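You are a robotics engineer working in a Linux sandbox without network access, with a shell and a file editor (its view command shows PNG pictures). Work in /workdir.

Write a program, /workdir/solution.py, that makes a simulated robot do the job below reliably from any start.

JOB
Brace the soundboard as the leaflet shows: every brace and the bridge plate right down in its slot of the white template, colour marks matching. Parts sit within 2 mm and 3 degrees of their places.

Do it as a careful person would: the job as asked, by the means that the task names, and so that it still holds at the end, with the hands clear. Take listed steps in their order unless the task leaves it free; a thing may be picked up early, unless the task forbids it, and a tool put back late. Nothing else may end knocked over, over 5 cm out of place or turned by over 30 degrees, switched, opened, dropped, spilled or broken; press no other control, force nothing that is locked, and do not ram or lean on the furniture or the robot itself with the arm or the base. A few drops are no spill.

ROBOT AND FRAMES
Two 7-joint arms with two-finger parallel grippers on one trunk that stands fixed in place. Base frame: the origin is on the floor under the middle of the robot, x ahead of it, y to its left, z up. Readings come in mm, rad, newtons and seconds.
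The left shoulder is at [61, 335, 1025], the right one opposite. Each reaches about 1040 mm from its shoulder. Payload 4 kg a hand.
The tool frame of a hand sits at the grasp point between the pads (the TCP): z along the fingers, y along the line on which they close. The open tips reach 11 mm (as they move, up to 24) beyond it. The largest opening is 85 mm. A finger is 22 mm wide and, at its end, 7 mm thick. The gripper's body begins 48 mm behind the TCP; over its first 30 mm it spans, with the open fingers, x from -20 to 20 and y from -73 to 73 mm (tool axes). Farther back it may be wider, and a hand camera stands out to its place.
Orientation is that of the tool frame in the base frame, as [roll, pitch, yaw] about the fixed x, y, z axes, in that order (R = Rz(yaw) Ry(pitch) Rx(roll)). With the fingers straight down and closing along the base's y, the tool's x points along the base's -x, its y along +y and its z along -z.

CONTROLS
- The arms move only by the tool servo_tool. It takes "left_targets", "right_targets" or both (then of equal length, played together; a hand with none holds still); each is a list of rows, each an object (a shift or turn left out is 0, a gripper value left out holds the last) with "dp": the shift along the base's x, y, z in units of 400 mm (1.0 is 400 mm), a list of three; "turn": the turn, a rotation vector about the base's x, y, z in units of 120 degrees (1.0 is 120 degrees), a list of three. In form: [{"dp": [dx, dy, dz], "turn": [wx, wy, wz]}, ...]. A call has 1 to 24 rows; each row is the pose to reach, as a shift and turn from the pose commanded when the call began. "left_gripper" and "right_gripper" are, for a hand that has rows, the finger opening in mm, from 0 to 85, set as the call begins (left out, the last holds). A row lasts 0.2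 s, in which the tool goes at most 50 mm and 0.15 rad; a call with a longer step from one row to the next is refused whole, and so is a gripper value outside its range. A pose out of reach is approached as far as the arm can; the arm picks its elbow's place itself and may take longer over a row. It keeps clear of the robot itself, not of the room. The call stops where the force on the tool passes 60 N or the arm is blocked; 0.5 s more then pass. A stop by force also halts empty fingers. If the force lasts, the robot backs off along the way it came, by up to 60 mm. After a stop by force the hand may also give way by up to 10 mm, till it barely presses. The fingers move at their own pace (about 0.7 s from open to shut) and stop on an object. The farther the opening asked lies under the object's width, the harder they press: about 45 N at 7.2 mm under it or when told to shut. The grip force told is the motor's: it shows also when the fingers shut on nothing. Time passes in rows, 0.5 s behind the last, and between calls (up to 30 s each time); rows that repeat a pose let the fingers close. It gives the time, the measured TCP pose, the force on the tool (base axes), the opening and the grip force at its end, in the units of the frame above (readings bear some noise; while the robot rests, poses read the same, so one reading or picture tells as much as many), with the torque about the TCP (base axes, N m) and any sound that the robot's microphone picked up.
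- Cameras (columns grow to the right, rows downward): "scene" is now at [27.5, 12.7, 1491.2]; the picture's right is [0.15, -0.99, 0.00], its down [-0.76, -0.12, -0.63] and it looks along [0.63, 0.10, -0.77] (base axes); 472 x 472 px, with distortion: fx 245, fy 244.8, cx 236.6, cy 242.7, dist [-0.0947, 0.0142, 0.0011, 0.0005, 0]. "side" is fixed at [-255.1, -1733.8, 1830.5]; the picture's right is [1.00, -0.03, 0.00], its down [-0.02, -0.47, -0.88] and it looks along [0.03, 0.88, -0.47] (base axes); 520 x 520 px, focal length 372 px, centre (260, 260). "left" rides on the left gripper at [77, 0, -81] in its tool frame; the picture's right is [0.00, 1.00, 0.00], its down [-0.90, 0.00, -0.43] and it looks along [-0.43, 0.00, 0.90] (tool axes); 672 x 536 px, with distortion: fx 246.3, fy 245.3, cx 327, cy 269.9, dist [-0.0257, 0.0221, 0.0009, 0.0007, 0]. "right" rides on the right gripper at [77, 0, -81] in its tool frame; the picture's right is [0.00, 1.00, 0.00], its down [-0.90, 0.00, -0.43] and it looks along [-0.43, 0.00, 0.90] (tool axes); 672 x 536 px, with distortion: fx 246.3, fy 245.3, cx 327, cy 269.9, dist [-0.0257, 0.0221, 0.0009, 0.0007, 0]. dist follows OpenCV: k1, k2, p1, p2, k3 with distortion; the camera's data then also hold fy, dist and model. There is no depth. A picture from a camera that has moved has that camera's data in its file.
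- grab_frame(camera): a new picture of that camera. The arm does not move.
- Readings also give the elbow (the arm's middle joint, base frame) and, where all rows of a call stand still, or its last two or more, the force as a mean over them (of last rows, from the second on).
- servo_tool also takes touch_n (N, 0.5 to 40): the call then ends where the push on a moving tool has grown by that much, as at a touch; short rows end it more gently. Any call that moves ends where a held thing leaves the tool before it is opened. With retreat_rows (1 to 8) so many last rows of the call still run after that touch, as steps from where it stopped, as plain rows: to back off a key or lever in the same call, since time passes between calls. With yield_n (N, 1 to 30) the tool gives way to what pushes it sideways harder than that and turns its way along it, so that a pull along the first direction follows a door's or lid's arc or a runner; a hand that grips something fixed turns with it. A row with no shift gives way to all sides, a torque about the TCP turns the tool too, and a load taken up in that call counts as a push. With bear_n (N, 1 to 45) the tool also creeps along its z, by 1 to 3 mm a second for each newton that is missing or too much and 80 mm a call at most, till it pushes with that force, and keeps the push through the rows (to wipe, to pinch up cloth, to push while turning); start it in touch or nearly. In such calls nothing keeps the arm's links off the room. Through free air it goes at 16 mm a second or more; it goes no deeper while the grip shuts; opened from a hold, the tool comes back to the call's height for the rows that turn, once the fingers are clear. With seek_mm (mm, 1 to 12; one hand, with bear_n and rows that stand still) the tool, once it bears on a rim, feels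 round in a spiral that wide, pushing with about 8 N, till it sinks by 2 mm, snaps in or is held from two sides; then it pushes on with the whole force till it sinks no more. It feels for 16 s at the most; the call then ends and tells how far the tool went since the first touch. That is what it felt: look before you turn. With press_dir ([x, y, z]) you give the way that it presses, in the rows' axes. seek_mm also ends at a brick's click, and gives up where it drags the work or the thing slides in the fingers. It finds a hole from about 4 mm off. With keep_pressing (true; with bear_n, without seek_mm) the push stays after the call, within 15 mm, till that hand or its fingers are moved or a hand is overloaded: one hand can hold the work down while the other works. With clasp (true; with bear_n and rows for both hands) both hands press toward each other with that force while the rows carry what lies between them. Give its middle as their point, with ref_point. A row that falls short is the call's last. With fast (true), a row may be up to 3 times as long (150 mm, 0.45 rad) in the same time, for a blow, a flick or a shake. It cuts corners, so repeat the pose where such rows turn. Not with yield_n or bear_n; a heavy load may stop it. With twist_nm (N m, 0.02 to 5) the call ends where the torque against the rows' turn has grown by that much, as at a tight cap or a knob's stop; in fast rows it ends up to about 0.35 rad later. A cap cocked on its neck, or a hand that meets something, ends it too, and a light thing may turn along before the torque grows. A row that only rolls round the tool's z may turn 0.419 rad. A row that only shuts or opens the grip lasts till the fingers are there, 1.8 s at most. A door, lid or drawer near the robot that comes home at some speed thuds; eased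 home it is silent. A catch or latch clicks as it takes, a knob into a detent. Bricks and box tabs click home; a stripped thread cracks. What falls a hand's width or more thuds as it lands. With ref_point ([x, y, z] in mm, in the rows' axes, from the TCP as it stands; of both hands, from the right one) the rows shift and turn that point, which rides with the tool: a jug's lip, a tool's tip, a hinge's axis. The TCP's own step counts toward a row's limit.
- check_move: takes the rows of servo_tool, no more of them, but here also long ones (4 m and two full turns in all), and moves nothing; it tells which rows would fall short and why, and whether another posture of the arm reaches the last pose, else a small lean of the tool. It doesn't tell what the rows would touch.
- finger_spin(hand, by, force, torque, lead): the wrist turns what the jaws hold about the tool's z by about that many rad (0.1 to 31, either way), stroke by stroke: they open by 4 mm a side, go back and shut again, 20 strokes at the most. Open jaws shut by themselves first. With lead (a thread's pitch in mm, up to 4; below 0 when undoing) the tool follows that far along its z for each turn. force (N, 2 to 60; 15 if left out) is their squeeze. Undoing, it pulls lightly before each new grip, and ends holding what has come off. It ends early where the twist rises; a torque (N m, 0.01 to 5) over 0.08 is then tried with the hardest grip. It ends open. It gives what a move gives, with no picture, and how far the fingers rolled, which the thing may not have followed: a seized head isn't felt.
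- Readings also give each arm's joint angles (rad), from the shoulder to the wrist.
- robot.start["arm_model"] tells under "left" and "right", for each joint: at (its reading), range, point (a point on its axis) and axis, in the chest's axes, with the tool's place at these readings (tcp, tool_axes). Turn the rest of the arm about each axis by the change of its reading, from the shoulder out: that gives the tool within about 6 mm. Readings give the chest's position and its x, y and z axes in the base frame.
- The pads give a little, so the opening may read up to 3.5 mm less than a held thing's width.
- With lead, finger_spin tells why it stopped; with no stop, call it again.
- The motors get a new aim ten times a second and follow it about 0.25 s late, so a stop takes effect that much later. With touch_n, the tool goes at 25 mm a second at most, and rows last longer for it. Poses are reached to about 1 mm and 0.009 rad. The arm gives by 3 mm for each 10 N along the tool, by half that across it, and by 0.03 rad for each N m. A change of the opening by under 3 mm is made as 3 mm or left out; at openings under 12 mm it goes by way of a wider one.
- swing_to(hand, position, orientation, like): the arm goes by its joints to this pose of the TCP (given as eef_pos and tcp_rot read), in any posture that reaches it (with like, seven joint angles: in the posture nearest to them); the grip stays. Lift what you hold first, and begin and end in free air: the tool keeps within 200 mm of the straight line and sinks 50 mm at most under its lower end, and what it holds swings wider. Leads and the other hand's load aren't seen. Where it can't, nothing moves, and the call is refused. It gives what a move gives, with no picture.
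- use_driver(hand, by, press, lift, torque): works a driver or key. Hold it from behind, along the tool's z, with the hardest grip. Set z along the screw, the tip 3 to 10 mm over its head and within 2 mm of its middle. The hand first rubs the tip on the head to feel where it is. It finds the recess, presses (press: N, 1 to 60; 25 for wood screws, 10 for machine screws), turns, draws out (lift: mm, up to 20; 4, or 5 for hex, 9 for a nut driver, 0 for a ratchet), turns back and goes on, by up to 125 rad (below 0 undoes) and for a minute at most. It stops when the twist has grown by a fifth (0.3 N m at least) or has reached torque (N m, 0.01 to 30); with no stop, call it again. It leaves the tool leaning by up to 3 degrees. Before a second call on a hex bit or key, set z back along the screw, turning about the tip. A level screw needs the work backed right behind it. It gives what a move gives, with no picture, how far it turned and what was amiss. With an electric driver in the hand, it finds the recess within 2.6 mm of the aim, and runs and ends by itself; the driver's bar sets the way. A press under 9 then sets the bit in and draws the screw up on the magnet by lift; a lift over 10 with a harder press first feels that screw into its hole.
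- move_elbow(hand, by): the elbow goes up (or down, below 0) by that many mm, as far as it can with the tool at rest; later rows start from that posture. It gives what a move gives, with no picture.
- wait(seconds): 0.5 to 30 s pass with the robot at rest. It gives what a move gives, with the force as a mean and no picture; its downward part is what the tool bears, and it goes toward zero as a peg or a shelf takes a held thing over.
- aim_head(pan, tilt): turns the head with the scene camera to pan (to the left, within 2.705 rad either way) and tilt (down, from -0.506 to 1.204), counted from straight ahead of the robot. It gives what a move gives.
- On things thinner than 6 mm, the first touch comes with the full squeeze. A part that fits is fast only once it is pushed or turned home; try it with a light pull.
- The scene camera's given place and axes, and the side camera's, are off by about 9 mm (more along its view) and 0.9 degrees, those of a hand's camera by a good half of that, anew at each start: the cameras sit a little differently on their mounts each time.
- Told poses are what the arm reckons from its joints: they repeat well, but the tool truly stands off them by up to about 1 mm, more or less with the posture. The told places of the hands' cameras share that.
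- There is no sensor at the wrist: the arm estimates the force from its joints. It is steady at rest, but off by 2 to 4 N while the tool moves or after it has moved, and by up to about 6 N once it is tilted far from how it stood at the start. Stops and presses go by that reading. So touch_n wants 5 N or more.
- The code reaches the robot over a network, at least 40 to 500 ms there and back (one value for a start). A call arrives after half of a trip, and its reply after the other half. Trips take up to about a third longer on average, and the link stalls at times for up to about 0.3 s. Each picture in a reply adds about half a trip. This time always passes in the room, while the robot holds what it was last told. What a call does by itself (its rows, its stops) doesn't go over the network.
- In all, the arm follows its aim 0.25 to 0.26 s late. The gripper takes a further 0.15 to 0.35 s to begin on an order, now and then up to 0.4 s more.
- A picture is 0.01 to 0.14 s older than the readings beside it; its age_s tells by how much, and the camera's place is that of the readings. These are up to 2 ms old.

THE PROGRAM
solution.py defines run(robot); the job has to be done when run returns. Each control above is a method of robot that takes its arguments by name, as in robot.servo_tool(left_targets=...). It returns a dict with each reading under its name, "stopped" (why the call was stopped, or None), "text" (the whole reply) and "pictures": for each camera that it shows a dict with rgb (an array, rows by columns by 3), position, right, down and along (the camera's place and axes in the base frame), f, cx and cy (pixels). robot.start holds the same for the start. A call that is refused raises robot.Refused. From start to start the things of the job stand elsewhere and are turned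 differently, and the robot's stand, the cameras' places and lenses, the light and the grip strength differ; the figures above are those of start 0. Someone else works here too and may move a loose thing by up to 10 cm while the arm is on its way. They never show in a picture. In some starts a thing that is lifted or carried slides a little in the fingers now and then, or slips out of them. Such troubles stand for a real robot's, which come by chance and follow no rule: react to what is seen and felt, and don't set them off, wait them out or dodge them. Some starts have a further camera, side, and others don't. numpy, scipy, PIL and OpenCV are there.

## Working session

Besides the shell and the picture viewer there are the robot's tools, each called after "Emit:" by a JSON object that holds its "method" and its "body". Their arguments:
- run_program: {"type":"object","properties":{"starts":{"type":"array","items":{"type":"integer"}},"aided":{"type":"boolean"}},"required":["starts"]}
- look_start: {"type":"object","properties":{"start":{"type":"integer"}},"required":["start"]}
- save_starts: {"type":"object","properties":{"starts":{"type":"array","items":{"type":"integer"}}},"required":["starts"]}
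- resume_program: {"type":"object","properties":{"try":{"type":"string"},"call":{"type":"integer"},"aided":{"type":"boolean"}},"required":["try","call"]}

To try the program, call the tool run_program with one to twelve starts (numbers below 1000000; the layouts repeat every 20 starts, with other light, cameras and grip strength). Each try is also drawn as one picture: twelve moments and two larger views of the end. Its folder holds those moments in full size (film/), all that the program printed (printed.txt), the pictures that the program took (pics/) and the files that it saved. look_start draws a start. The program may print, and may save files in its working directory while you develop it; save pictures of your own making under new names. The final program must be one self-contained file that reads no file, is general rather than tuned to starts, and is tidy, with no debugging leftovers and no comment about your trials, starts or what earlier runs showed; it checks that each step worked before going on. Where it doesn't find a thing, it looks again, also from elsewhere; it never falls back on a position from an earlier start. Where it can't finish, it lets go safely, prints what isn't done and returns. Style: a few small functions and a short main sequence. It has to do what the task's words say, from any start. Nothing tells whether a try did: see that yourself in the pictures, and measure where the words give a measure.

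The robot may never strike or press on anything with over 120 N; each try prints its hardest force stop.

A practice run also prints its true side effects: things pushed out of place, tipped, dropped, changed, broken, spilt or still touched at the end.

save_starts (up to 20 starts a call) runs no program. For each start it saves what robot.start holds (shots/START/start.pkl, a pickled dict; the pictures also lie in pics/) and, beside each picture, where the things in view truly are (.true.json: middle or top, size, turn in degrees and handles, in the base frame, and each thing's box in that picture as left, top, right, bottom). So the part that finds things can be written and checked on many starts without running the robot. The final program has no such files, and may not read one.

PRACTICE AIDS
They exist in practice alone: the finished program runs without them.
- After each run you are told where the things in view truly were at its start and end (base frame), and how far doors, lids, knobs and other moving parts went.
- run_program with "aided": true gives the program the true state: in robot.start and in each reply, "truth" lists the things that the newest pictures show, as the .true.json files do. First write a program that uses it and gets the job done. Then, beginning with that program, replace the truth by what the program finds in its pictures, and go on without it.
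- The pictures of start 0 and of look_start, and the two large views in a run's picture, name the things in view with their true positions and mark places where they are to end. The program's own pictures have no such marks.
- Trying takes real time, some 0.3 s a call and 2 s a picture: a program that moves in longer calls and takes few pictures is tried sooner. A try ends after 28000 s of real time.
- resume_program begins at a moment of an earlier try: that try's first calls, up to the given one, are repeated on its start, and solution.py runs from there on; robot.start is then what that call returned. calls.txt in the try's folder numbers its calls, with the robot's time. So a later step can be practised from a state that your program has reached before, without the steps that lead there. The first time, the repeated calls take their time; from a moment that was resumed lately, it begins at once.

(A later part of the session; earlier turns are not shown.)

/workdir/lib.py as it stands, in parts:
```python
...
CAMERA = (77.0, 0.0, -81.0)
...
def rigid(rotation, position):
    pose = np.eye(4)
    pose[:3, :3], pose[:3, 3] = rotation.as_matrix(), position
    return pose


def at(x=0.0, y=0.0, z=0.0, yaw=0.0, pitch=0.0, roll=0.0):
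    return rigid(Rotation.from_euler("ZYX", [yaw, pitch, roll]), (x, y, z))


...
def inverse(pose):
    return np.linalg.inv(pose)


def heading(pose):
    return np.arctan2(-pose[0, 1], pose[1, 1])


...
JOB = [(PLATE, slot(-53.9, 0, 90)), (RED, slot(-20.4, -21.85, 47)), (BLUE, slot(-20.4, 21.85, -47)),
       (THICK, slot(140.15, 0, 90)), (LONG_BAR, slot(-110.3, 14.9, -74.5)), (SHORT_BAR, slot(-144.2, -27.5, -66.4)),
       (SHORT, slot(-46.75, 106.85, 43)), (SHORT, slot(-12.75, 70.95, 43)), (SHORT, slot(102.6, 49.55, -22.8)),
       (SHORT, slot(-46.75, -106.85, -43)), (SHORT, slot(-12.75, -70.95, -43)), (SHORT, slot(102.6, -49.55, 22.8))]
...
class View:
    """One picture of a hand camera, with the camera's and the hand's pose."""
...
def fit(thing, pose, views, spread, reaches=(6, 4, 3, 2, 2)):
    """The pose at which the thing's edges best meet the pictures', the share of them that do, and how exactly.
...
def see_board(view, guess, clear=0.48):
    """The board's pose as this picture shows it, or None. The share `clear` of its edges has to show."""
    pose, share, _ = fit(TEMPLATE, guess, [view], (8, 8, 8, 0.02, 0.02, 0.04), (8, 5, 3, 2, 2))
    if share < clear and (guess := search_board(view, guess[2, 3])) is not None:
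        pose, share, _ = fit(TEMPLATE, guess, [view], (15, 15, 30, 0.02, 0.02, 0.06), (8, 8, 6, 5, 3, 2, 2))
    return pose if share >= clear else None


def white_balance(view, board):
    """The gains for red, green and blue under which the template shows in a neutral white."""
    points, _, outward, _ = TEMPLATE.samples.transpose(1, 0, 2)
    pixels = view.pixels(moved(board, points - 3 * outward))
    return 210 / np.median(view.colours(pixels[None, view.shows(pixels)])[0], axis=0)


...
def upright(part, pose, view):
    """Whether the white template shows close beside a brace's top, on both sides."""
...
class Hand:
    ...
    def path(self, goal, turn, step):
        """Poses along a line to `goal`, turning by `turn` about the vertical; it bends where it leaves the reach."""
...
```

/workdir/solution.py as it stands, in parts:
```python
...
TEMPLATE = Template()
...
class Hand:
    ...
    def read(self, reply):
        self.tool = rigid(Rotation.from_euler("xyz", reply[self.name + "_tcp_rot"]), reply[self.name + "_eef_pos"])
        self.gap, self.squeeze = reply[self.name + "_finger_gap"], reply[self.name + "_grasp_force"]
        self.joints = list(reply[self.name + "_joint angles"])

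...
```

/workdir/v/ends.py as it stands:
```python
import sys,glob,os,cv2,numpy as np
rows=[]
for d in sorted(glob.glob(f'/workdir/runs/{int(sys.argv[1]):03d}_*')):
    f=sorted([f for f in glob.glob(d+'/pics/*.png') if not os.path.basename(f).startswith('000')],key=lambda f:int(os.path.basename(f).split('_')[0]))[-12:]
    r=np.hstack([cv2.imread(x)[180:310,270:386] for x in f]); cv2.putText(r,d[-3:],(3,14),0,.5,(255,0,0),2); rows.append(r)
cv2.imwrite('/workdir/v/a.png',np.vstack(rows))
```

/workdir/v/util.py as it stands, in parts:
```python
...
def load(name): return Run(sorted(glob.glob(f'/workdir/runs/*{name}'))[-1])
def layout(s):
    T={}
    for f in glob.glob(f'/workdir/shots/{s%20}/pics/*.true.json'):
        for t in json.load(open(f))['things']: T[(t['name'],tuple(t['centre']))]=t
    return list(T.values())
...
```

View /workdir/v/a.png

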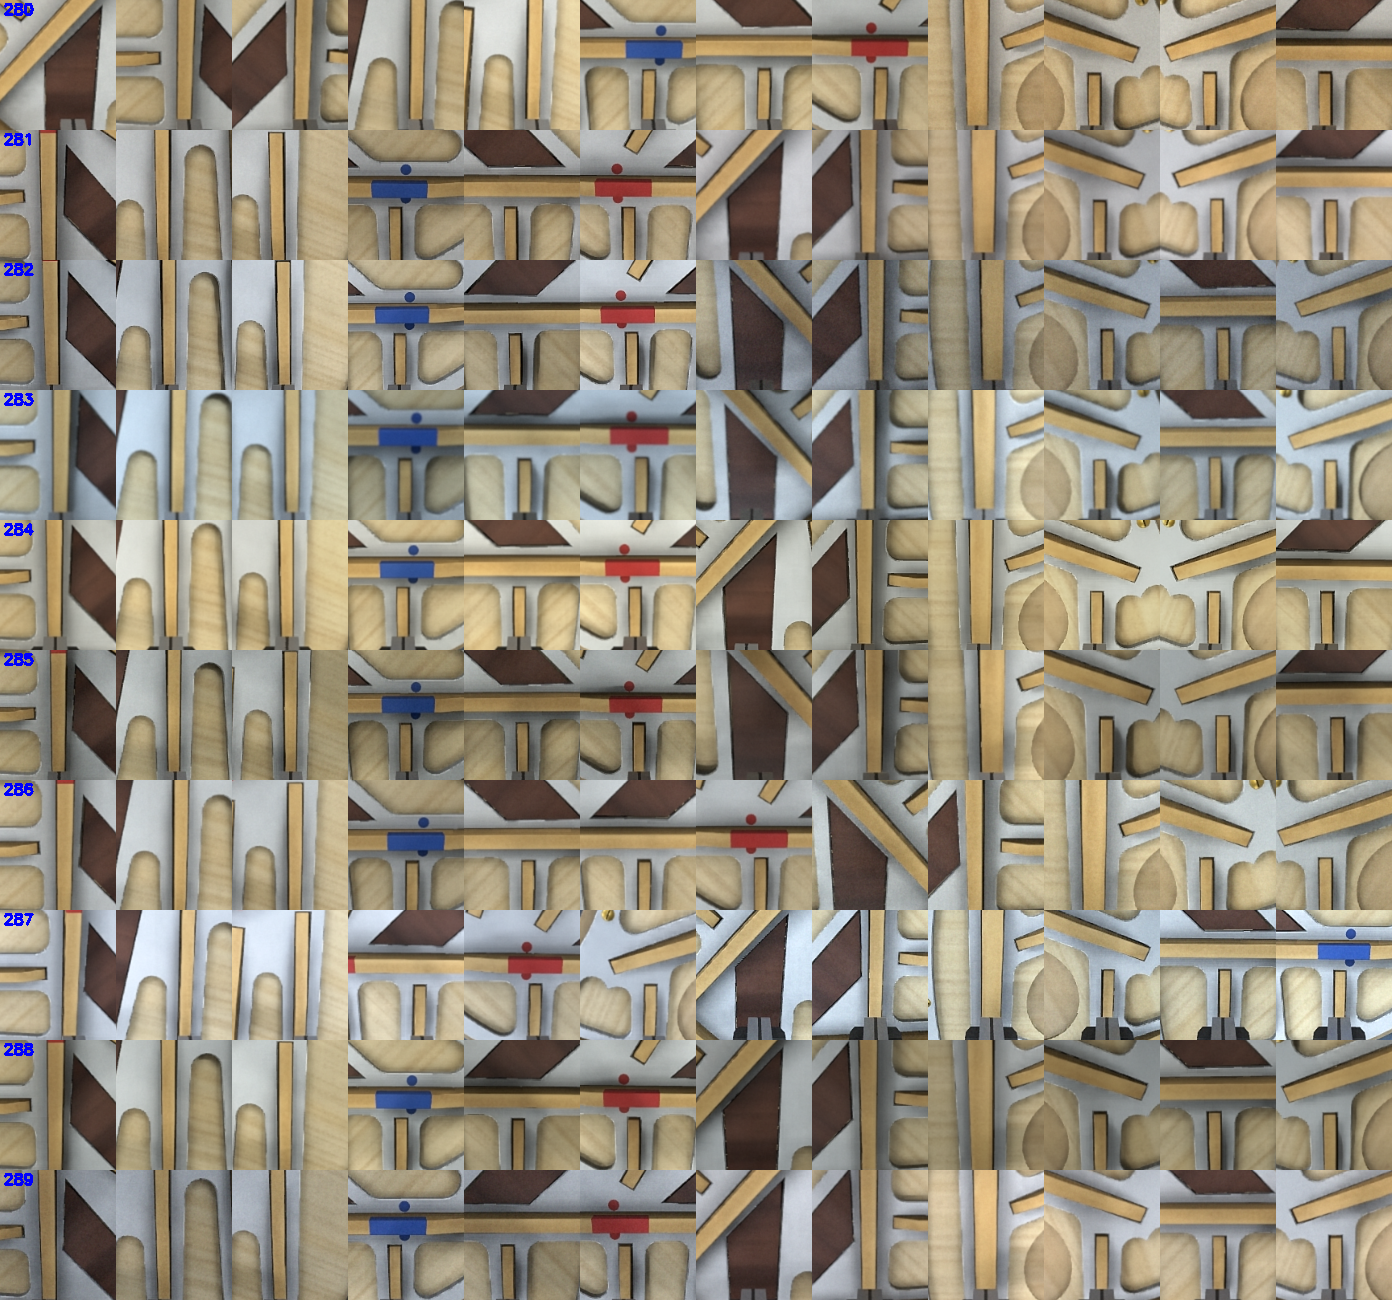

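View /workdir/runs/040_start282/film.png

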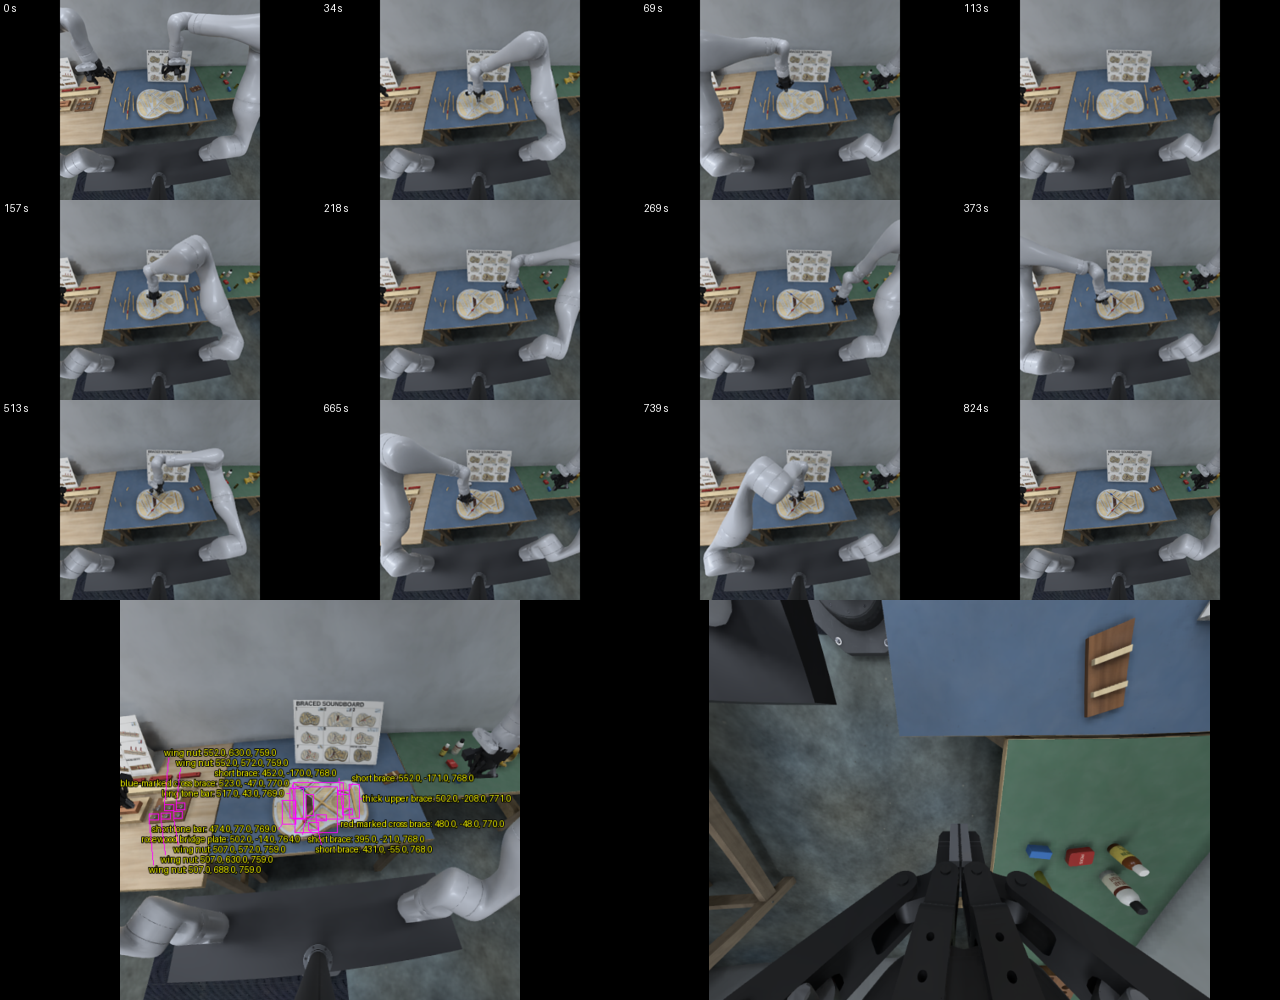

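Emit:
{"method": "run_program", "body": {"starts": [290,291,292,293,294,295,296,297,298,299]}}

```text
start 290: the program ran to its end; ended at 909 s after 610 calls; force stops 0; side effects: none; picture: runs/041_start290/film.png
truly, at the start (base frame, mm): red-marked cross brace middle [707.0, 355.0, 747.0], turned -2.0 degrees; blue-marked cross brace middle [595.0, -142.0, 747.0], turned -1.0 degrees; thick upper brace middle [539.0, -223.0, 748.0], turned -1.0 degrees; long tone bar middle [539.0, 539.0, 747.0], turned -59.0 degrees; short tone bar middle [526.0, 423.0, 747.0], turned -10.0 degrees; short brace middle [638.0, 455.0, 745.0], turned -2.0 degrees; short brace middle [690.0, 472.0, 745.0], turned 90.0 degrees; short brace middle [726.0, 397.0, 745.0], turned 29.0 degrees; short brace middle [482.0, -268.0, 745.0], turned -3.0 degrees; short brace middle [443.0, -310.0, 745.0], turned 159.0 degrees; short brace middle [481.0, -180.0, 745.0], turned -21.0 degrees; rosewood bridge plate middle [840.0, -249.0, 759.0], turned -29.0 degrees; spruce soundboard middle [602.0, 91.0, 754.0], turned -90.0 degrees
truly, at the end (base frame, mm): red-marked cross brace middle [580.0, 103.0, 770.0], turned -43.0 degrees; blue-marked cross brace middle [625.0, 103.0, 770.0], turned -137.0 degrees; thick upper brace middle [602.0, -57.0, 771.0], turned 0.0 degrees; long tone bar middle [616.0, 193.0, 769.0], turned 16.0 degrees; short tone bar middle [574.0, 227.0, 769.0], turned 24.0 degrees; short brace middle [673.0, 96.0, 768.0], turned 133.0 degrees; short brace middle [495.0, 129.0, 768.0], turned -133.0 degrees; short brace middle [553.0, -20.0, 768.0], turned 113.0 degrees; short brace middle [652.0, -20.0, 768.0], turned 67.0 degrees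; short brace middle [531.0, 95.0, 768.0], turned -133.0 degrees; rosewood bridge plate middle [601.0, 136.0, 764.0], turned -90.0 degrees; wing nut middle [607.0, 722.0, 759.0], turned -48.0 degrees; wing nut middle [652.0, 722.0, 759.0], turned -48.0 degrees; wing nut middle [607.0, 780.0, 759.0], turned -70.0 degrees; blue fret eraser middle [697.0, -630.0, 752.0], turned -97.0 degrees; wing nut middle [652.0, 780.0, 759.0], turned -70.0 degrees

start 291: the program ran to its end; ended at 941 s after 611 calls; force stops 0; side effects: none; picture: runs/041_start291/film.png
truly, at the start (base frame, mm): red-marked cross brace middle [535.0, 371.0, 747.0], turned -1.0 degrees; blue-marked cross brace middle [546.0, -166.0, 747.0], turned -3.0 degrees; thick upper brace middle [572.0, -223.0, 748.0], turned -8.0 degrees; long tone bar middle [497.0, 417.0, 747.0], turned 1.0 degrees; short tone bar middle [461.0, 473.0, 747.0], turned 157.0 degrees; short brace middle [640.0, 342.0, 745.0], turned -3.0 degrees; short brace middle [661.0, 407.0, 745.0], turned -4.0 degrees; short brace middle [653.0, 481.0, 745.0], turned -62.0 degrees; short brace middle [489.0, -310.0, 745.0], turned -5.0 degrees; short brace middle [401.0, -288.0, 745.0], turned 175.0 degrees; short brace middle [602.0, -299.0, 745.0], turned 30.0 degrees; rosewood bridge plate middle [794.0, -217.0, 759.0], turned -36.0 degrees; wing nut middle [557.0, 722.0, 759.0], turned -48.0 degrees; wing nut middle [602.0, 722.0, 759.0], turned -48.0 degrees; spruce soundboard middle [552.0, 91.0, 754.0], turned -90.0 degrees; wing nut middle [557.0, 780.0, 759.0], turned -70.0 degrees
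truly, at the end (base frame, mm): red-marked cross brace middle [530.0, 103.0, 770.0], turned -43.0 degrees; blue-marked cross brace middle [574.0, 103.0, 770.0], turned -137.0 degrees; thick upper brace middle [552.0, -58.0, 771.0], turned 180.0 degrees; long tone bar middle [566.0, 193.0, 769.0], turned -165.0 degrees; short tone bar middle [525.0, 226.0, 769.0], turned 24.0 degrees; short brace middle [481.0, 95.0, 768.0], turned -133.0 degrees; short brace middle [445.0, 129.0, 768.0], turned -132.0 degrees; short brace middle [623.0, 96.0, 768.0], turned -47.0 degrees; short brace middle [602.0, -20.0, 768.0], turned 68.0 degrees; short brace middle [502.0, -21.0, 768.0], turned -67.0 degrees; rosewood bridge plate middle [552.0, 137.0, 764.0], turned -90.0 degrees; wing nut middle [557.0, 722.0, 759.0], turned -48.0 degrees; wing nut middle [602.0, 722.0, 759.0], turned -48.0 degrees; blue fret eraser middle [647.0, -630.0, 752.0], turned -97.0 degrees; wing nut middle [557.0, 780.0, 759.0], turned -70.0 degrees; brass slide middle [667.0, -715.0, 769.0], turned -90.0 degrees
Trouble: the thick upper brace is no longer where it was seen.

start 292: the program ran to its end; ended at 844 s after 589 calls; force stops 0; side effects: none; picture: runs/041_start292/film.png
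truly, at the start (base frame, mm): red-marked cross brace middle [588.0, 332.0, 747.0], turned 1.0 degrees; blue-marked cross brace middle [575.0, -178.0, 747.0], turned 3.0 degrees; thick upper brace middle [558.0, -219.0, 748.0], turned 0.0 degrees; long tone bar middle [606.0, 383.0, 747.0], turned 3.0 degrees; short tone bar middle [511.0, 468.0, 747.0], turned 160.0 degrees; short brace middle [783.0, 404.0, 745.0], turned 113.0 degrees; short brace middle [838.0, 464.0, 745.0], turned -125.0 degrees; short brace middle [656.0, 465.0, 745.0], turned 84.0 degrees; short brace middle [510.0, -311.0, 745.0], turned -29.0 degrees; short brace middle [431.0, -290.0, 745.0], turned -22.0 degrees; short brace middle [654.0, -316.0, 745.0], turned 25.0 degrees; rosewood bridge plate middle [822.0, -279.0, 759.0], turned -29.0 degrees; wing nut middle [607.0, 722.0, 759.0], turned -48.0 degrees; spruce soundboard middle [602.0, 91.0, 754.0], turned -90.0 degrees; wing nut middle [652.0, 722.0, 759.0], turned -48.0 degrees; wing nut middle [607.0, 780.0, 759.0], turned -70.0 degrees
truly, at the end (base frame, mm): red-marked cross brace middle [580.0, 103.0, 770.0], turned -43.0 degrees; blue-marked cross brace middle [624.0, 103.0, 770.0], turned -137.0 degrees; thick upper brace middle [603.0, -58.0, 771.0], turned 180.0 degrees; long tone bar middle [617.0, 193.0, 769.0], turned 16.0 degrees; short tone bar middle [574.0, 226.0, 769.0], turned 24.0 degrees; short brace middle [673.0, 95.0, 768.0], turned 133.0 degrees; short brace middle [496.0, 129.0, 768.0], turned 47.0 degrees; short brace middle [553.0, -20.0, 768.0], turned -67.0 degrees; short brace middle [651.0, -21.0, 768.0], turned 67.0 degrees; short brace middle [531.0, 95.0, 768.0], turned 47.0 degrees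; rosewood bridge plate middle [602.0, 136.0, 764.0], turned -90.0 degrees; wing nut middle [607.0, 722.0, 759.0], turned -48.0 degrees; wing nut middle [652.0, 722.0, 759.0], turned -48.0 degrees; wing nut middle [607.0, 780.0, 759.0], turned -70.0 degrees; blue fret eraser middle [697.0, -630.0, 752.0], turned -97.0 degrees; wing nut middle [652.0, 780.0, 759.0], turned -70.0 degrees

start 293: the program ran to its end; ended at 877 s after 580 calls; force stops 0; side effects: none; picture: runs/041_start293/film.png
truly, at the start (base frame, mm): red-marked cross brace middle [376.0, 410.0, 747.0], turned 1.0 degrees; blue-marked cross brace middle [394.0, -114.0, 747.0], turned 2.0 degrees; thick upper brace middle [350.0, -160.0, 748.0], turned -8.0 degrees; long tone bar middle [323.0, 472.0, 747.0], turned 2.0 degrees; short tone bar middle [284.0, 543.0, 747.0], turned 162.0 degrees; short brace middle [579.0, 428.0, 745.0], turned -33.0 degrees; short brace middle [490.0, 530.0, 745.0], turned 32.0 degrees; short brace middle [398.0, 571.0, 745.0], turned 103.0 degrees; short brace middle [309.0, -235.0, 745.0], turned -26.0 degrees; short brace middle [245.0, -258.0, 745.0], turned 4.0 degrees; short brace middle [450.0, -227.0, 745.0], turned 20.0 degrees; rosewood bridge plate middle [538.0, -248.0, 759.0], turned -3.0 degrees; spruce soundboard middle [402.0, 141.0, 754.0], turned -90.0 degrees; bridge plate rest middle [538.0, -248.0, 748.0], turned -93.0 degrees; leaflet middle [741.0, 168.0, 873.0], turned -100.0 degrees
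truly, at the end (base frame, mm): red-marked cross brace middle [380.0, 152.0, 770.0], turned -43.0 degrees; blue-marked cross brace middle [424.0, 152.0, 770.0], turned -137.0 degrees; thick upper brace middle [401.0, -8.0, 771.0], turned -180.0 degrees; long tone bar middle [417.0, 243.0, 769.0], turned -165.0 degrees; short tone bar middle [374.0, 276.0, 769.0], turned 23.0 degrees; short brace middle [331.0, 144.0, 768.0], turned -133.0 degrees; short brace middle [473.0, 144.0, 768.0], turned -47.0 degrees; short brace middle [509.0, 179.0, 768.0], turned -47.0 degrees; short brace middle [452.0, 29.0, 768.0], turned -113.0 degrees; short brace middle [295.0, 179.0, 768.0], turned 47.0 degrees; short brace middle [352.0, 30.0, 768.0], turned 112.0 degrees; rosewood bridge plate middle [401.0, 186.0, 764.0], turned -91.0 degrees; blue fret eraser middle [497.0, -580.0, 752.0], turned -97.0 degrees; brass slide middle [517.0, -665.0, 769.0], turned -90.0 degrees; red pick tin middle [597.0, -595.0, 751.0], turned -82.0 degrees; wing nut middle [407.0, 772.0, 759.0], turned -48.0 degrees

start 294: the program ran to its end; ended at 1013 s after 580 calls; force stops 0; side effects: none; picture: runs/041_start294/film.png
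truly, at the start (base frame, mm): red-marked cross brace middle [519.0, 347.0, 747.0], turned -10.0 degrees; blue-marked cross brace middle [573.0, -146.0, 747.0], turned 4.0 degrees; thick upper brace middle [485.0, -208.0, 748.0], turned 9.0 degrees; long tone bar middle [509.0, 413.0, 747.0], turned -1.0 degrees; short tone bar middle [463.0, 525.0, 747.0], turned 99.0 degrees; short brace middle [723.0, 385.0, 745.0], turned -2.0 degrees; short brace middle [680.0, 481.0, 745.0], turned -156.0 degrees; short brace middle [547.0, 529.0, 745.0], turned 139.0 degrees; short brace middle [565.0, -318.0, 745.0], turned 24.0 degrees; short brace middle [476.0, -316.0, 745.0], turned 78.0 degrees; short brace middle [509.0, -270.0, 745.0], turned 2.0 degrees; rosewood bridge plate middle [667.0, -250.0, 759.0], turned -27.0 degrees; spruce soundboard middle [552.0, 91.0, 754.0], turned -90.0 degrees; wing nut middle [557.0, 722.0, 759.0], turned -48.0 degrees; wing nut middle [602.0, 722.0, 759.0], turned -48.0 degrees
truly, at the end (base frame, mm): red-marked cross brace middle [530.0, 103.0, 770.0], turned -43.0 degrees; blue-marked cross brace middle [574.0, 102.0, 770.0], turned -137.0 degrees; thick upper brace middle [552.0, -58.0, 771.0], turned 180.0 degrees; long tone bar middle [567.0, 193.0, 769.0], turned 16.0 degrees; short tone bar middle [524.0, 226.0, 769.0], turned 24.0 degrees; short brace middle [445.0, 129.0, 768.0], turned -133.0 degrees; short brace middle [623.0, 95.0, 768.0], turned 133.0 degrees; short brace middle [481.0, 95.0, 768.0], turned 47.0 degrees; short brace middle [602.0, -20.0, 768.0], turned 67.0 degrees; short brace middle [502.0, -20.0, 768.0], turned -67.0 degrees; rosewood bridge plate middle [552.0, 136.0, 764.0], turned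 -90.0 degrees; wing nut middle [557.0, 722.0, 759.0], turned -48.0 degrees; wing nut middle [602.0, 722.0, 759.0], turned -48.0 degrees; blue fret eraser middle [647.0, -630.0, 752.0], turned -97.0 degrees; wing nut middle [557.0, 780.0, 759.0], turned -70.0 degrees; brass slide middle [667.0, -715.0, 769.0], turned -90.0 degrees

start 295: the program ran to its end; ended at 905 s after 611 calls; force stops 0; side effects: none; picture: runs/041_start295/film.png
truly, at the start (base frame, mm): red-marked cross brace middle [560.0, 246.0, 747.0], turned 9.0 degrees; blue-marked cross brace middle [510.0, -276.0, 747.0], turned 1.0 degrees; thick upper brace middle [467.0, -329.0, 748.0], turned 0.0 degrees; long tone bar middle [325.0, 317.0, 747.0], turned -88.0 degrees; short tone bar middle [452.0, 383.0, 747.0], turned -69.0 degrees; short brace middle [529.0, 309.0, 745.0], turned -19.0 degrees; short brace middle [603.0, 364.0, 745.0], turned -6.0 degrees; short brace middle [596.0, 452.0, 745.0], turned 31.0 degrees; short brace middle [382.0, -363.0, 745.0], turned -14.0 degrees; short brace middle [358.0, -432.0, 745.0], turned -2.0 degrees; short brace middle [479.0, -393.0, 745.0], turned 12.0 degrees; rosewood bridge plate middle [614.0, -364.0, 759.0], turned -9.0 degrees; spruce soundboard middle [502.0, -9.0, 754.0], turned -90.0 degrees; leaflet middle [827.0, -99.0, 873.0], turned -98.0 degrees; bridge plate rest middle [614.0, -364.0, 748.0], turned -99.0 degrees; wing nut middle [507.0, 622.0, 759.0], turned -48.0 degrees
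truly, at the end (base frame, mm): red-marked cross brace middle [480.0, 2.0, 770.0], turned -43.0 degrees; blue-marked cross brace middle [524.0, 2.0, 770.0], turned -137.0 degrees; thick upper brace middle [502.0, -158.0, 771.0], turned 0.0 degrees; long tone bar middle [517.0, 93.0, 769.0], turned 16.0 degrees; short tone bar middle [474.0, 127.0, 769.0], turned 24.0 degrees; short brace middle [609.0, 29.0, 768.0], turned 133.0 degrees; short brace middle [430.0, -5.0, 768.0], turned -133.0 degrees; short brace middle [395.0, 29.0, 768.0], turned -133.0 degrees; short brace middle [573.0, -5.0, 768.0], turned -47.0 degrees; short brace middle [552.0, -120.0, 768.0], turned 67.0 degrees; short brace middle [453.0, -121.0, 768.0], turned 113.0 degrees; rosewood bridge plate middle [501.0, 37.0, 764.0], turned -90.0 degrees; wing nut middle [507.0, 622.0, 759.0], turned -48.0 degrees; wing nut middle [507.0, 680.0, 759.0], turned -70.0 degrees; wing nut middle [552.0, 622.0, 759.0], turned -48.0 degrees; wing nut middle [552.0, 680.0, 759.0], turned -70.0 degrees
Trouble: the short brace is no longer where it was seen.

start 296: the program ran to its end; ended at 964 s after 614 calls; force stops 0; side effects: none; picture: runs/041_start296/film.png
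truly, at the start (base frame, mm): red-marked cross brace middle [481.0, 319.0, 747.0], turned 0.0 degrees; blue-marked cross brace middle [514.0, -209.0, 747.0], turned 4.0 degrees; thick upper brace middle [504.0, -282.0, 748.0], turned 0.0 degrees; long tone bar middle [445.0, 416.0, 747.0], turned 163.0 degrees; short tone bar middle [745.0, 315.0, 747.0], turned 166.0 degrees; short brace middle [526.0, 354.0, 745.0], turned -12.0 degrees; short brace middle [635.0, 372.0, 745.0], turned 13.0 degrees; short brace middle [670.0, 410.0, 745.0], turned -1.0 degrees; short brace middle [380.0, -351.0, 745.0], turned 11.0 degrees; short brace middle [517.0, -312.0, 745.0], turned 4.0 degrees; short brace middle [466.0, -354.0, 745.0], turned -14.0 degrees; rosewood bridge plate middle [660.0, -333.0, 759.0], turned 4.0 degrees; spruce soundboard middle [502.0, 41.0, 754.0], turned -90.0 degrees; wing nut middle [507.0, 672.0, 759.0], turned -48.0 degrees; wing nut middle [552.0, 672.0, 759.0], turned -48.0 degrees
truly, at the end (base frame, mm): red-marked cross brace middle [480.0, 53.0, 770.0], turned -43.0 degrees; blue-marked cross brace middle [524.0, 52.0, 770.0], turned -137.0 degrees; thick upper brace middle [502.0, -108.0, 771.0], turned -180.0 degrees; long tone bar middle [516.0, 142.0, 769.0], turned -165.0 degrees; short tone bar middle [474.0, 176.0, 769.0], turned -156.0 degrees; short brace middle [432.0, 45.0, 768.0], turned -133.0 degrees; short brace middle [395.0, 79.0, 768.0], turned -133.0 degrees; short brace middle [552.0, -71.0, 768.0], turned 67.0 degrees; short brace middle [453.0, -71.0, 768.0], turned -68.0 degrees; short brace middle [573.0, 45.0, 768.0], turned -47.0 degrees; rosewood bridge plate middle [502.0, 86.0, 764.0], turned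 -90.0 degrees; wing nut middle [507.0, 672.0, 759.0], turned -48.0 degrees; wing nut middle [552.0, 672.0, 759.0], turned -48.0 degrees; wing nut middle [507.0, 730.0, 759.0], turned -70.0 degrees; wing nut middle [552.0, 730.0, 759.0], turned -70.0 degrees; blue fret eraser middle [597.0, -680.0, 752.0], turned -97.0 degrees
Trouble: the right arm stopped: stopped in row 4 (right hand): the held thing left the tool; the commanded pose is now the measured one.

start 297: the program ran to its end; ended at 857 s after 637 calls; force stops 0; side effects: none; picture: runs/041_start297/film.png
truly, at the start (base frame, mm): red-marked cross brace middle [503.0, 231.0, 747.0], turned 2.0 degrees; blue-marked cross brace middle [495.0, -271.0, 747.0], turned -179.0 degrees; thick upper brace middle [421.0, -303.0, 748.0], turned -1.0 degrees; long tone bar middle [497.0, 327.0, 747.0], turned -134.0 degrees; short tone bar middle [644.0, 446.0, 747.0], turned 157.0 degrees; short brace middle [644.0, 284.0, 745.0], turned -26.0 degrees; short brace middle [628.0, 342.0, 745.0], turned 93.0 degrees; short brace middle [596.0, 376.0, 745.0], turned 104.0 degrees; short brace middle [501.0, -349.0, 745.0], turned 17.0 degrees; short brace middle [383.0, -416.0, 745.0], turned 119.0 degrees; short brace middle [384.0, -357.0, 745.0], turned -21.0 degrees; rosewood bridge plate middle [648.0, -390.0, 759.0], turned 13.0 degrees; wing nut middle [507.0, 622.0, 759.0], turned -48.0 degrees; wing nut middle [552.0, 622.0, 759.0], turned -48.0 degrees; spruce soundboard middle [502.0, -9.0, 754.0], turned -90.0 degrees; brass locating pin middle [600.0, 652.0, 766.0], turned -90.0 degrees
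truly, at the end (base frame, mm): red-marked cross brace middle [480.0, 2.0, 770.0], turned -43.0 degrees; blue-marked cross brace middle [524.0, 2.0, 770.0], turned -137.0 degrees; thick upper brace middle [502.0, -158.0, 771.0], turned 180.0 degrees; long tone bar middle [517.0, 93.0, 769.0], turned -165.0 degrees; short tone bar middle [474.0, 126.0, 769.0], turned -156.0 degrees; short brace middle [452.0, -121.0, 768.0], turned -67.0 degrees; short brace middle [395.0, 29.0, 768.0], turned 47.0 degrees; short brace middle [430.0, -6.0, 768.0], turned -133.0 degrees; short brace middle [609.0, 29.0, 768.0], turned 132.0 degrees; short brace middle [551.0, -120.0, 768.0], turned -113.0 degrees; short brace middle [573.0, -5.0, 768.0], turned -46.0 degrees; rosewood bridge plate middle [503.0, 36.0, 764.0], turned -90.0 degrees; wing nut middle [507.0, 622.0, 759.0], turned -48.0 degrees; wing nut middle [507.0, 680.0, 759.0], turned -70.0 degrees; wing nut middle [552.0, 622.0, 759.0], turned -48.0 degrees; wing nut middle [552.0, 680.0, 759.0], turned -70.0 degrees
Trouble: the right arm stopped: stopped in row 6 (right hand): the held thing left the tool; the commanded pose is now the measured one.

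start 298: the program ran to its end; ended at 919 s after 619 calls; force stops 0; side effects: none; picture: runs/041_start298/film.png
truly, at the start (base frame, mm): red-marked cross brace middle [508.0, 235.0, 747.0], turned 3.0 degrees; blue-marked cross brace middle [558.0, -258.0, 747.0], turned -6.0 degrees; thick upper brace middle [533.0, -319.0, 748.0], turned 4.0 degrees; long tone bar middle [738.0, 348.0, 747.0], turned 67.0 degrees; short tone bar middle [533.0, 452.0, 747.0], turned -100.0 degrees; short brace middle [571.0, 328.0, 745.0], turned 21.0 degrees; short brace middle [652.0, 336.0, 745.0], turned 34.0 degrees; short brace middle [514.0, 293.0, 745.0], turned 9.0 degrees; short brace middle [474.0, -412.0, 745.0], turned -18.0 degrees; short brace middle [408.0, -424.0, 745.0], turned 97.0 degrees; short brace middle [591.0, -427.0, 745.0], turned -29.0 degrees; rosewood bridge plate middle [708.0, -377.0, 759.0], turned -14.0 degrees; spruce soundboard middle [552.0, -9.0, 754.0], turned -90.0 degrees; wing nut middle [557.0, 622.0, 759.0], turned -48.0 degrees; wing nut middle [602.0, 622.0, 759.0], turned -48.0 degrees; wing nut middle [557.0, 680.0, 759.0], turned -70.0 degrees
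truly, at the end (base frame, mm): red-marked cross brace middle [530.0, 2.0, 770.0], turned -43.0 degrees; blue-marked cross brace middle [574.0, 2.0, 770.0], turned -137.0 degrees; thick upper brace middle [552.0, -158.0, 771.0], turned -180.0 degrees; long tone bar middle [566.0, 92.0, 769.0], turned 16.0 degrees; short tone bar middle [524.0, 126.0, 769.0], turned -156.0 degrees; short brace middle [623.0, -5.0, 768.0], turned 133.0 degrees; short brace middle [445.0, 29.0, 768.0], turned -133.0 degrees; short brace middle [502.0, -120.0, 768.0], turned 113.0 degrees; short brace middle [601.0, -120.0, 768.0], turned -113.0 degrees; short brace middle [481.0, -6.0, 768.0], turned 47.0 degrees; rosewood bridge plate middle [552.0, 36.0, 764.0], turned -90.0 degrees; wing nut middle [557.0, 622.0, 759.0], turned -48.0 degrees; wing nut middle [557.0, 680.0, 759.0], turned -70.0 degrees; wing nut middle [602.0, 622.0, 759.0], turned -48.0 degrees; wing nut middle [602.0, 680.0, 759.0], turned -70.0 degrees; wing nut middle [557.0, 738.0, 759.0], turned -55.0 degrees
Trouble: the right arm stopped: stopped in row 5 (right hand): the held thing left the tool; the commanded pose is now the measured one.

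start 299: the program ran to its end; ended at 796 s after 601 calls; force stops 0; side effects: none; picture: runs/041_start299/film.png
truly, at the start (base frame, mm): red-marked cross brace middle [509.0, 225.0, 747.0], turned -2.0 degrees; blue-marked cross brace middle [531.0, -263.0, 747.0], turned -10.0 degrees; thick upper brace middle [421.0, -326.0, 748.0], turned 5.0 degrees; long tone bar middle [470.0, 281.0, 747.0], turned 169.0 degrees; short tone bar middle [438.0, 441.0, 747.0], turned 43.0 degrees; short brace middle [728.0, 281.0, 745.0], turned -19.0 degrees; short brace middle [594.0, 328.0, 745.0], turned 96.0 degrees; short brace middle [597.0, 401.0, 745.0], turned -66.0 degrees; short brace middle [398.0, -365.0, 745.0], turned -14.0 degrees; short brace middle [468.0, -424.0, 745.0], turned -42.0 degrees; short brace middle [605.0, -359.0, 745.0], turned -31.0 degrees; rosewood bridge plate middle [705.0, -378.0, 759.0], turned -32.0 degrees; spruce soundboard middle [502.0, -9.0, 754.0], turned -90.0 degrees; wing nut middle [507.0, 622.0, 759.0], turned -48.0 degrees; wing nut middle [552.0, 622.0, 759.0], turned -48.0 degrees
truly, at the end (base frame, mm): red-marked cross brace middle [480.0, 2.0, 770.0], turned -43.0 degrees; blue-marked cross brace middle [524.0, 2.0, 770.0], turned -137.0 degrees; thick upper brace middle [502.0, -158.0, 771.0], turned 180.0 degrees; long tone bar middle [516.0, 93.0, 769.0], turned -164.0 degrees; short tone bar middle [474.0, 126.0, 769.0], turned -156.0 degrees; short brace middle [452.0, -121.0, 768.0], turned -67.0 degrees; short brace middle [431.0, -5.0, 768.0], turned 47.0 degrees; short brace middle [395.0, 29.0, 768.0], turned 47.0 degrees; short brace middle [552.0, -121.0, 768.0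], turned -113.0 degrees; short brace middle [573.0, -5.0, 768.0], turned 133.0 degrees; rosewood bridge plate middle [502.0, 36.0, 764.0], turned -90.0 degrees; wing nut middle [507.0, 622.0, 759.0], turned -48.0 degrees; wing nut middle [507.0, 680.0, 759.0], turned -70.0 degrees; wing nut middle [552.0, 622.0, 759.0], turned -48.0 degrees; wing nut middle [552.0, 680.0, 759.0], turned -70.0 degrees; wing nut middle [507.0, 738.0, 759.0], turned -55.0 degrees
Trouble: the short brace is no longer where it was seen.
```

```bash
cd /workdir && python v/ends.py 41 && ls runs/041_start290 runs/041_start290/pics | head -14 && cat > v/far.py <<'EOF'
from util import *
for d in sorted(glob.glob('/workdir/runs/04[01]_*')):
    s=int(d[-3:]); c=[t for t in layout(s) if 'soundboard' in t['name']][0]['centre']
    guess=at(c[0],c[1]-8.9,767,-np.pi/2); part,seat=JOB[6]
    files=sorted([f for f in glob.glob(d+'/pics/*.png') if not os.path.basename(f).startswith('000')],key=lambda f:int(os.path.basename(f).split('_')[0]))[-12:]
    best=None
    for f in files:
        j=json.load(open(f[:-4]+'.json')); j=j.get('camera',j) if isinstance(j.get('camera'),dict) else j
        A=np.column_stack([j['right'],j['down'],j['along']]); T=np.column_stack([(0,1,0),(-.903,0,-.43),(-.43,0,.903)])
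        R=Rotation.from_matrix(A@T.T); tool=rigid(R,np.array(j['position'])-R.apply(CAMERA))
        dist=np.linalg.norm((tool-guess@seat)[:2,3])
        if best is None or dist<best[0]: best=dist,f,j,tool
    dist,f,j,tool=best; pic=dict(j,rgb=np.array(Image.open(f).convert('RGB')))
    v=View(pic,np.ones(3),np.eye(4),tool,0); b=see_board(v,guess); v=View(pic,white_balance(v,b),np.eye(4),tool,0); b=see_board(v,b)
    p,share,_=fit(part,b@seat,[v],(3,3,.05,.001,.001,.1)); e=inverse(b@seat)@p
    print(s,'off %.1f %.1f mm, %.1f deg, edges %.2f, upright %s'%(e[0,3],e[1,3],np.degrees(heading(e)),share,upright(part,b@seat,v)))
EOF
cd v && python far.py
```

```text
runs/041_start290:
calls.txt
film
film.png
pics
printed.txt
solution.py

runs/041_start290/pics:
000_left.json
000_left.png
000_right.json
000_right.png
000_scene.jsonTraceback (most recent call last):
  File "/workdir/v/far.py", line 14, in <module>
    v=View(pic,np.ones(3),np.eye(4),tool,0); b=see_board(v,guess); v=View(pic,white_balance(v,b),np.eye(4),tool,0); b=see_board(v,b)
                                                                              ~~~~~~~~~~~~~^^^^^
  File "/workdir/lib.py", line 449, in white_balance
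    pixels = view.pixels(moved(board, points - 3 * outward))
                         ~~~~~^^^^^^^^^^^^^^^^^^^^^^^^^^^^^
  File "/workdir/lib.py", line 97, in moved
    return np.asarray(points, float) @ pose[:3, :3].T + pose[:3, 3]
                                       ~~~~^^^^^^^^
TypeError: 'NoneType' object is not subscriptable
```

View /workdir/v/a.png

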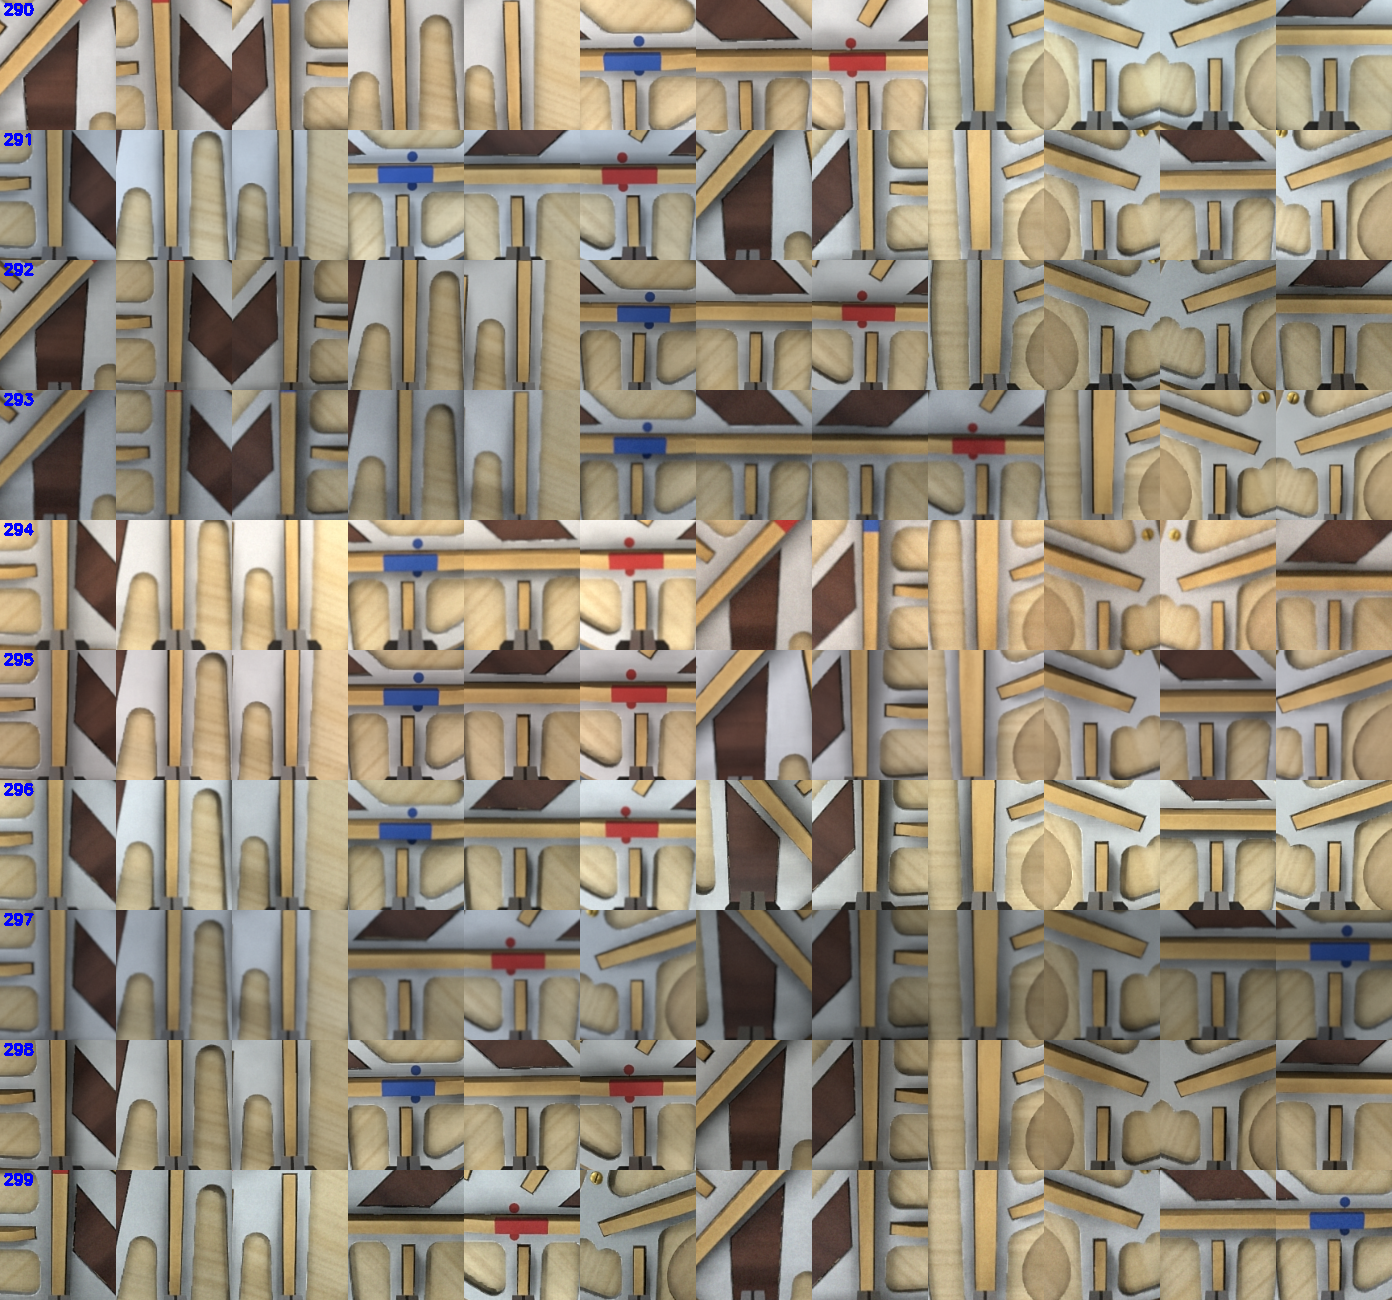

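```bash
cd /workdir/v && python - <<'EOF'
s=open('far.py').read()
s=s.replace("b=see_board(v,guess); v=View(pic,white_balance(v,b),np.eye(4),tool,0); b=see_board(v,b)",
 "b=max((fit(TEMPLATE,at(x,y,z)@guess,[v],(15,15,15,.03,.03,.05),(8,8,6,5,3,2,2)) for x,y,z in product((-6,0,6),(-6,0,6),(0,))),key=lambda f:f.share); sh=b.share; b=b.pose; v=View(pic,white_balance(v,b),np.eye(4),tool,0); print('board %.2f'%sh,end=' ')")
open('far.py','w').write(s)
EOF
python far.py; cd ..; cmp solution.py runs/041_start290/solution.py && echo same
```

```text
board 0.86 280 off 1.3 -0.1 mm, -0.5 deg, edges 1.00, upright True
board 0.86 281 off 1.6 -0.3 mm, 0.4 deg, edges 1.00, upright True
board 0.88 282 off 1.8 0.1 mm, -0.1 deg, edges 1.00, upright True
board 0.86 283 off 2.1 0.3 mm, 0.3 deg, edges 1.00, upright True
board 0.86 284 off 1.2 -0.3 mm, 0.1 deg, edges 1.00, upright True
board 0.86 285 off 1.7 -0.2 mm, 0.0 deg, edges 1.00, upright True
board 0.85 286 off 2.6 -0.1 mm, -0.3 deg, edges 1.00, upright True
board 0.69 287 off 1.4 0.2 mm, 0.2 deg, edges 0.92, upright True
board 0.86 288 off 1.5 0.6 mm, 0.9 deg, edges 1.00, upright True
board 0.86 289 off 1.6 0.1 mm, 0.0 deg, edges 1.00, upright True
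board 0.86 290 off 2.1 0.2 mm, 0.1 deg, edges 1.00, upright True
board 0.88 291 off 1.5 0.1 mm, -0.1 deg, edges 1.00, upright True
board 0.87 292 off 1.8 -0.2 mm, -1.0 deg, edges 1.00, upright True
board 0.85 293 off 1.6 0.3 mm, -0.2 deg, edges 1.00, upright True
board 0.87 294 off 1.3 0.3 mm, -0.0 deg, edges 0.92, upright True
board 0.87 295 off 1.8 0.3 mm, 0.3 deg, edges 1.00, upright True
board 0.81 296 off 1.4 -0.1 mm, -0.1 deg, edges 1.00, upright True
board 0.86 297 off 1.4 -0.1 mm, -0.5 deg, edges 1.00, upright True
board 0.87 298 off 1.3 0.2 mm, -0.2 deg, edges 1.00, upright True
board 0.86 299 off 1.6 -0.2 mm, -0.3 deg, edges 1.00, upright True
same
```

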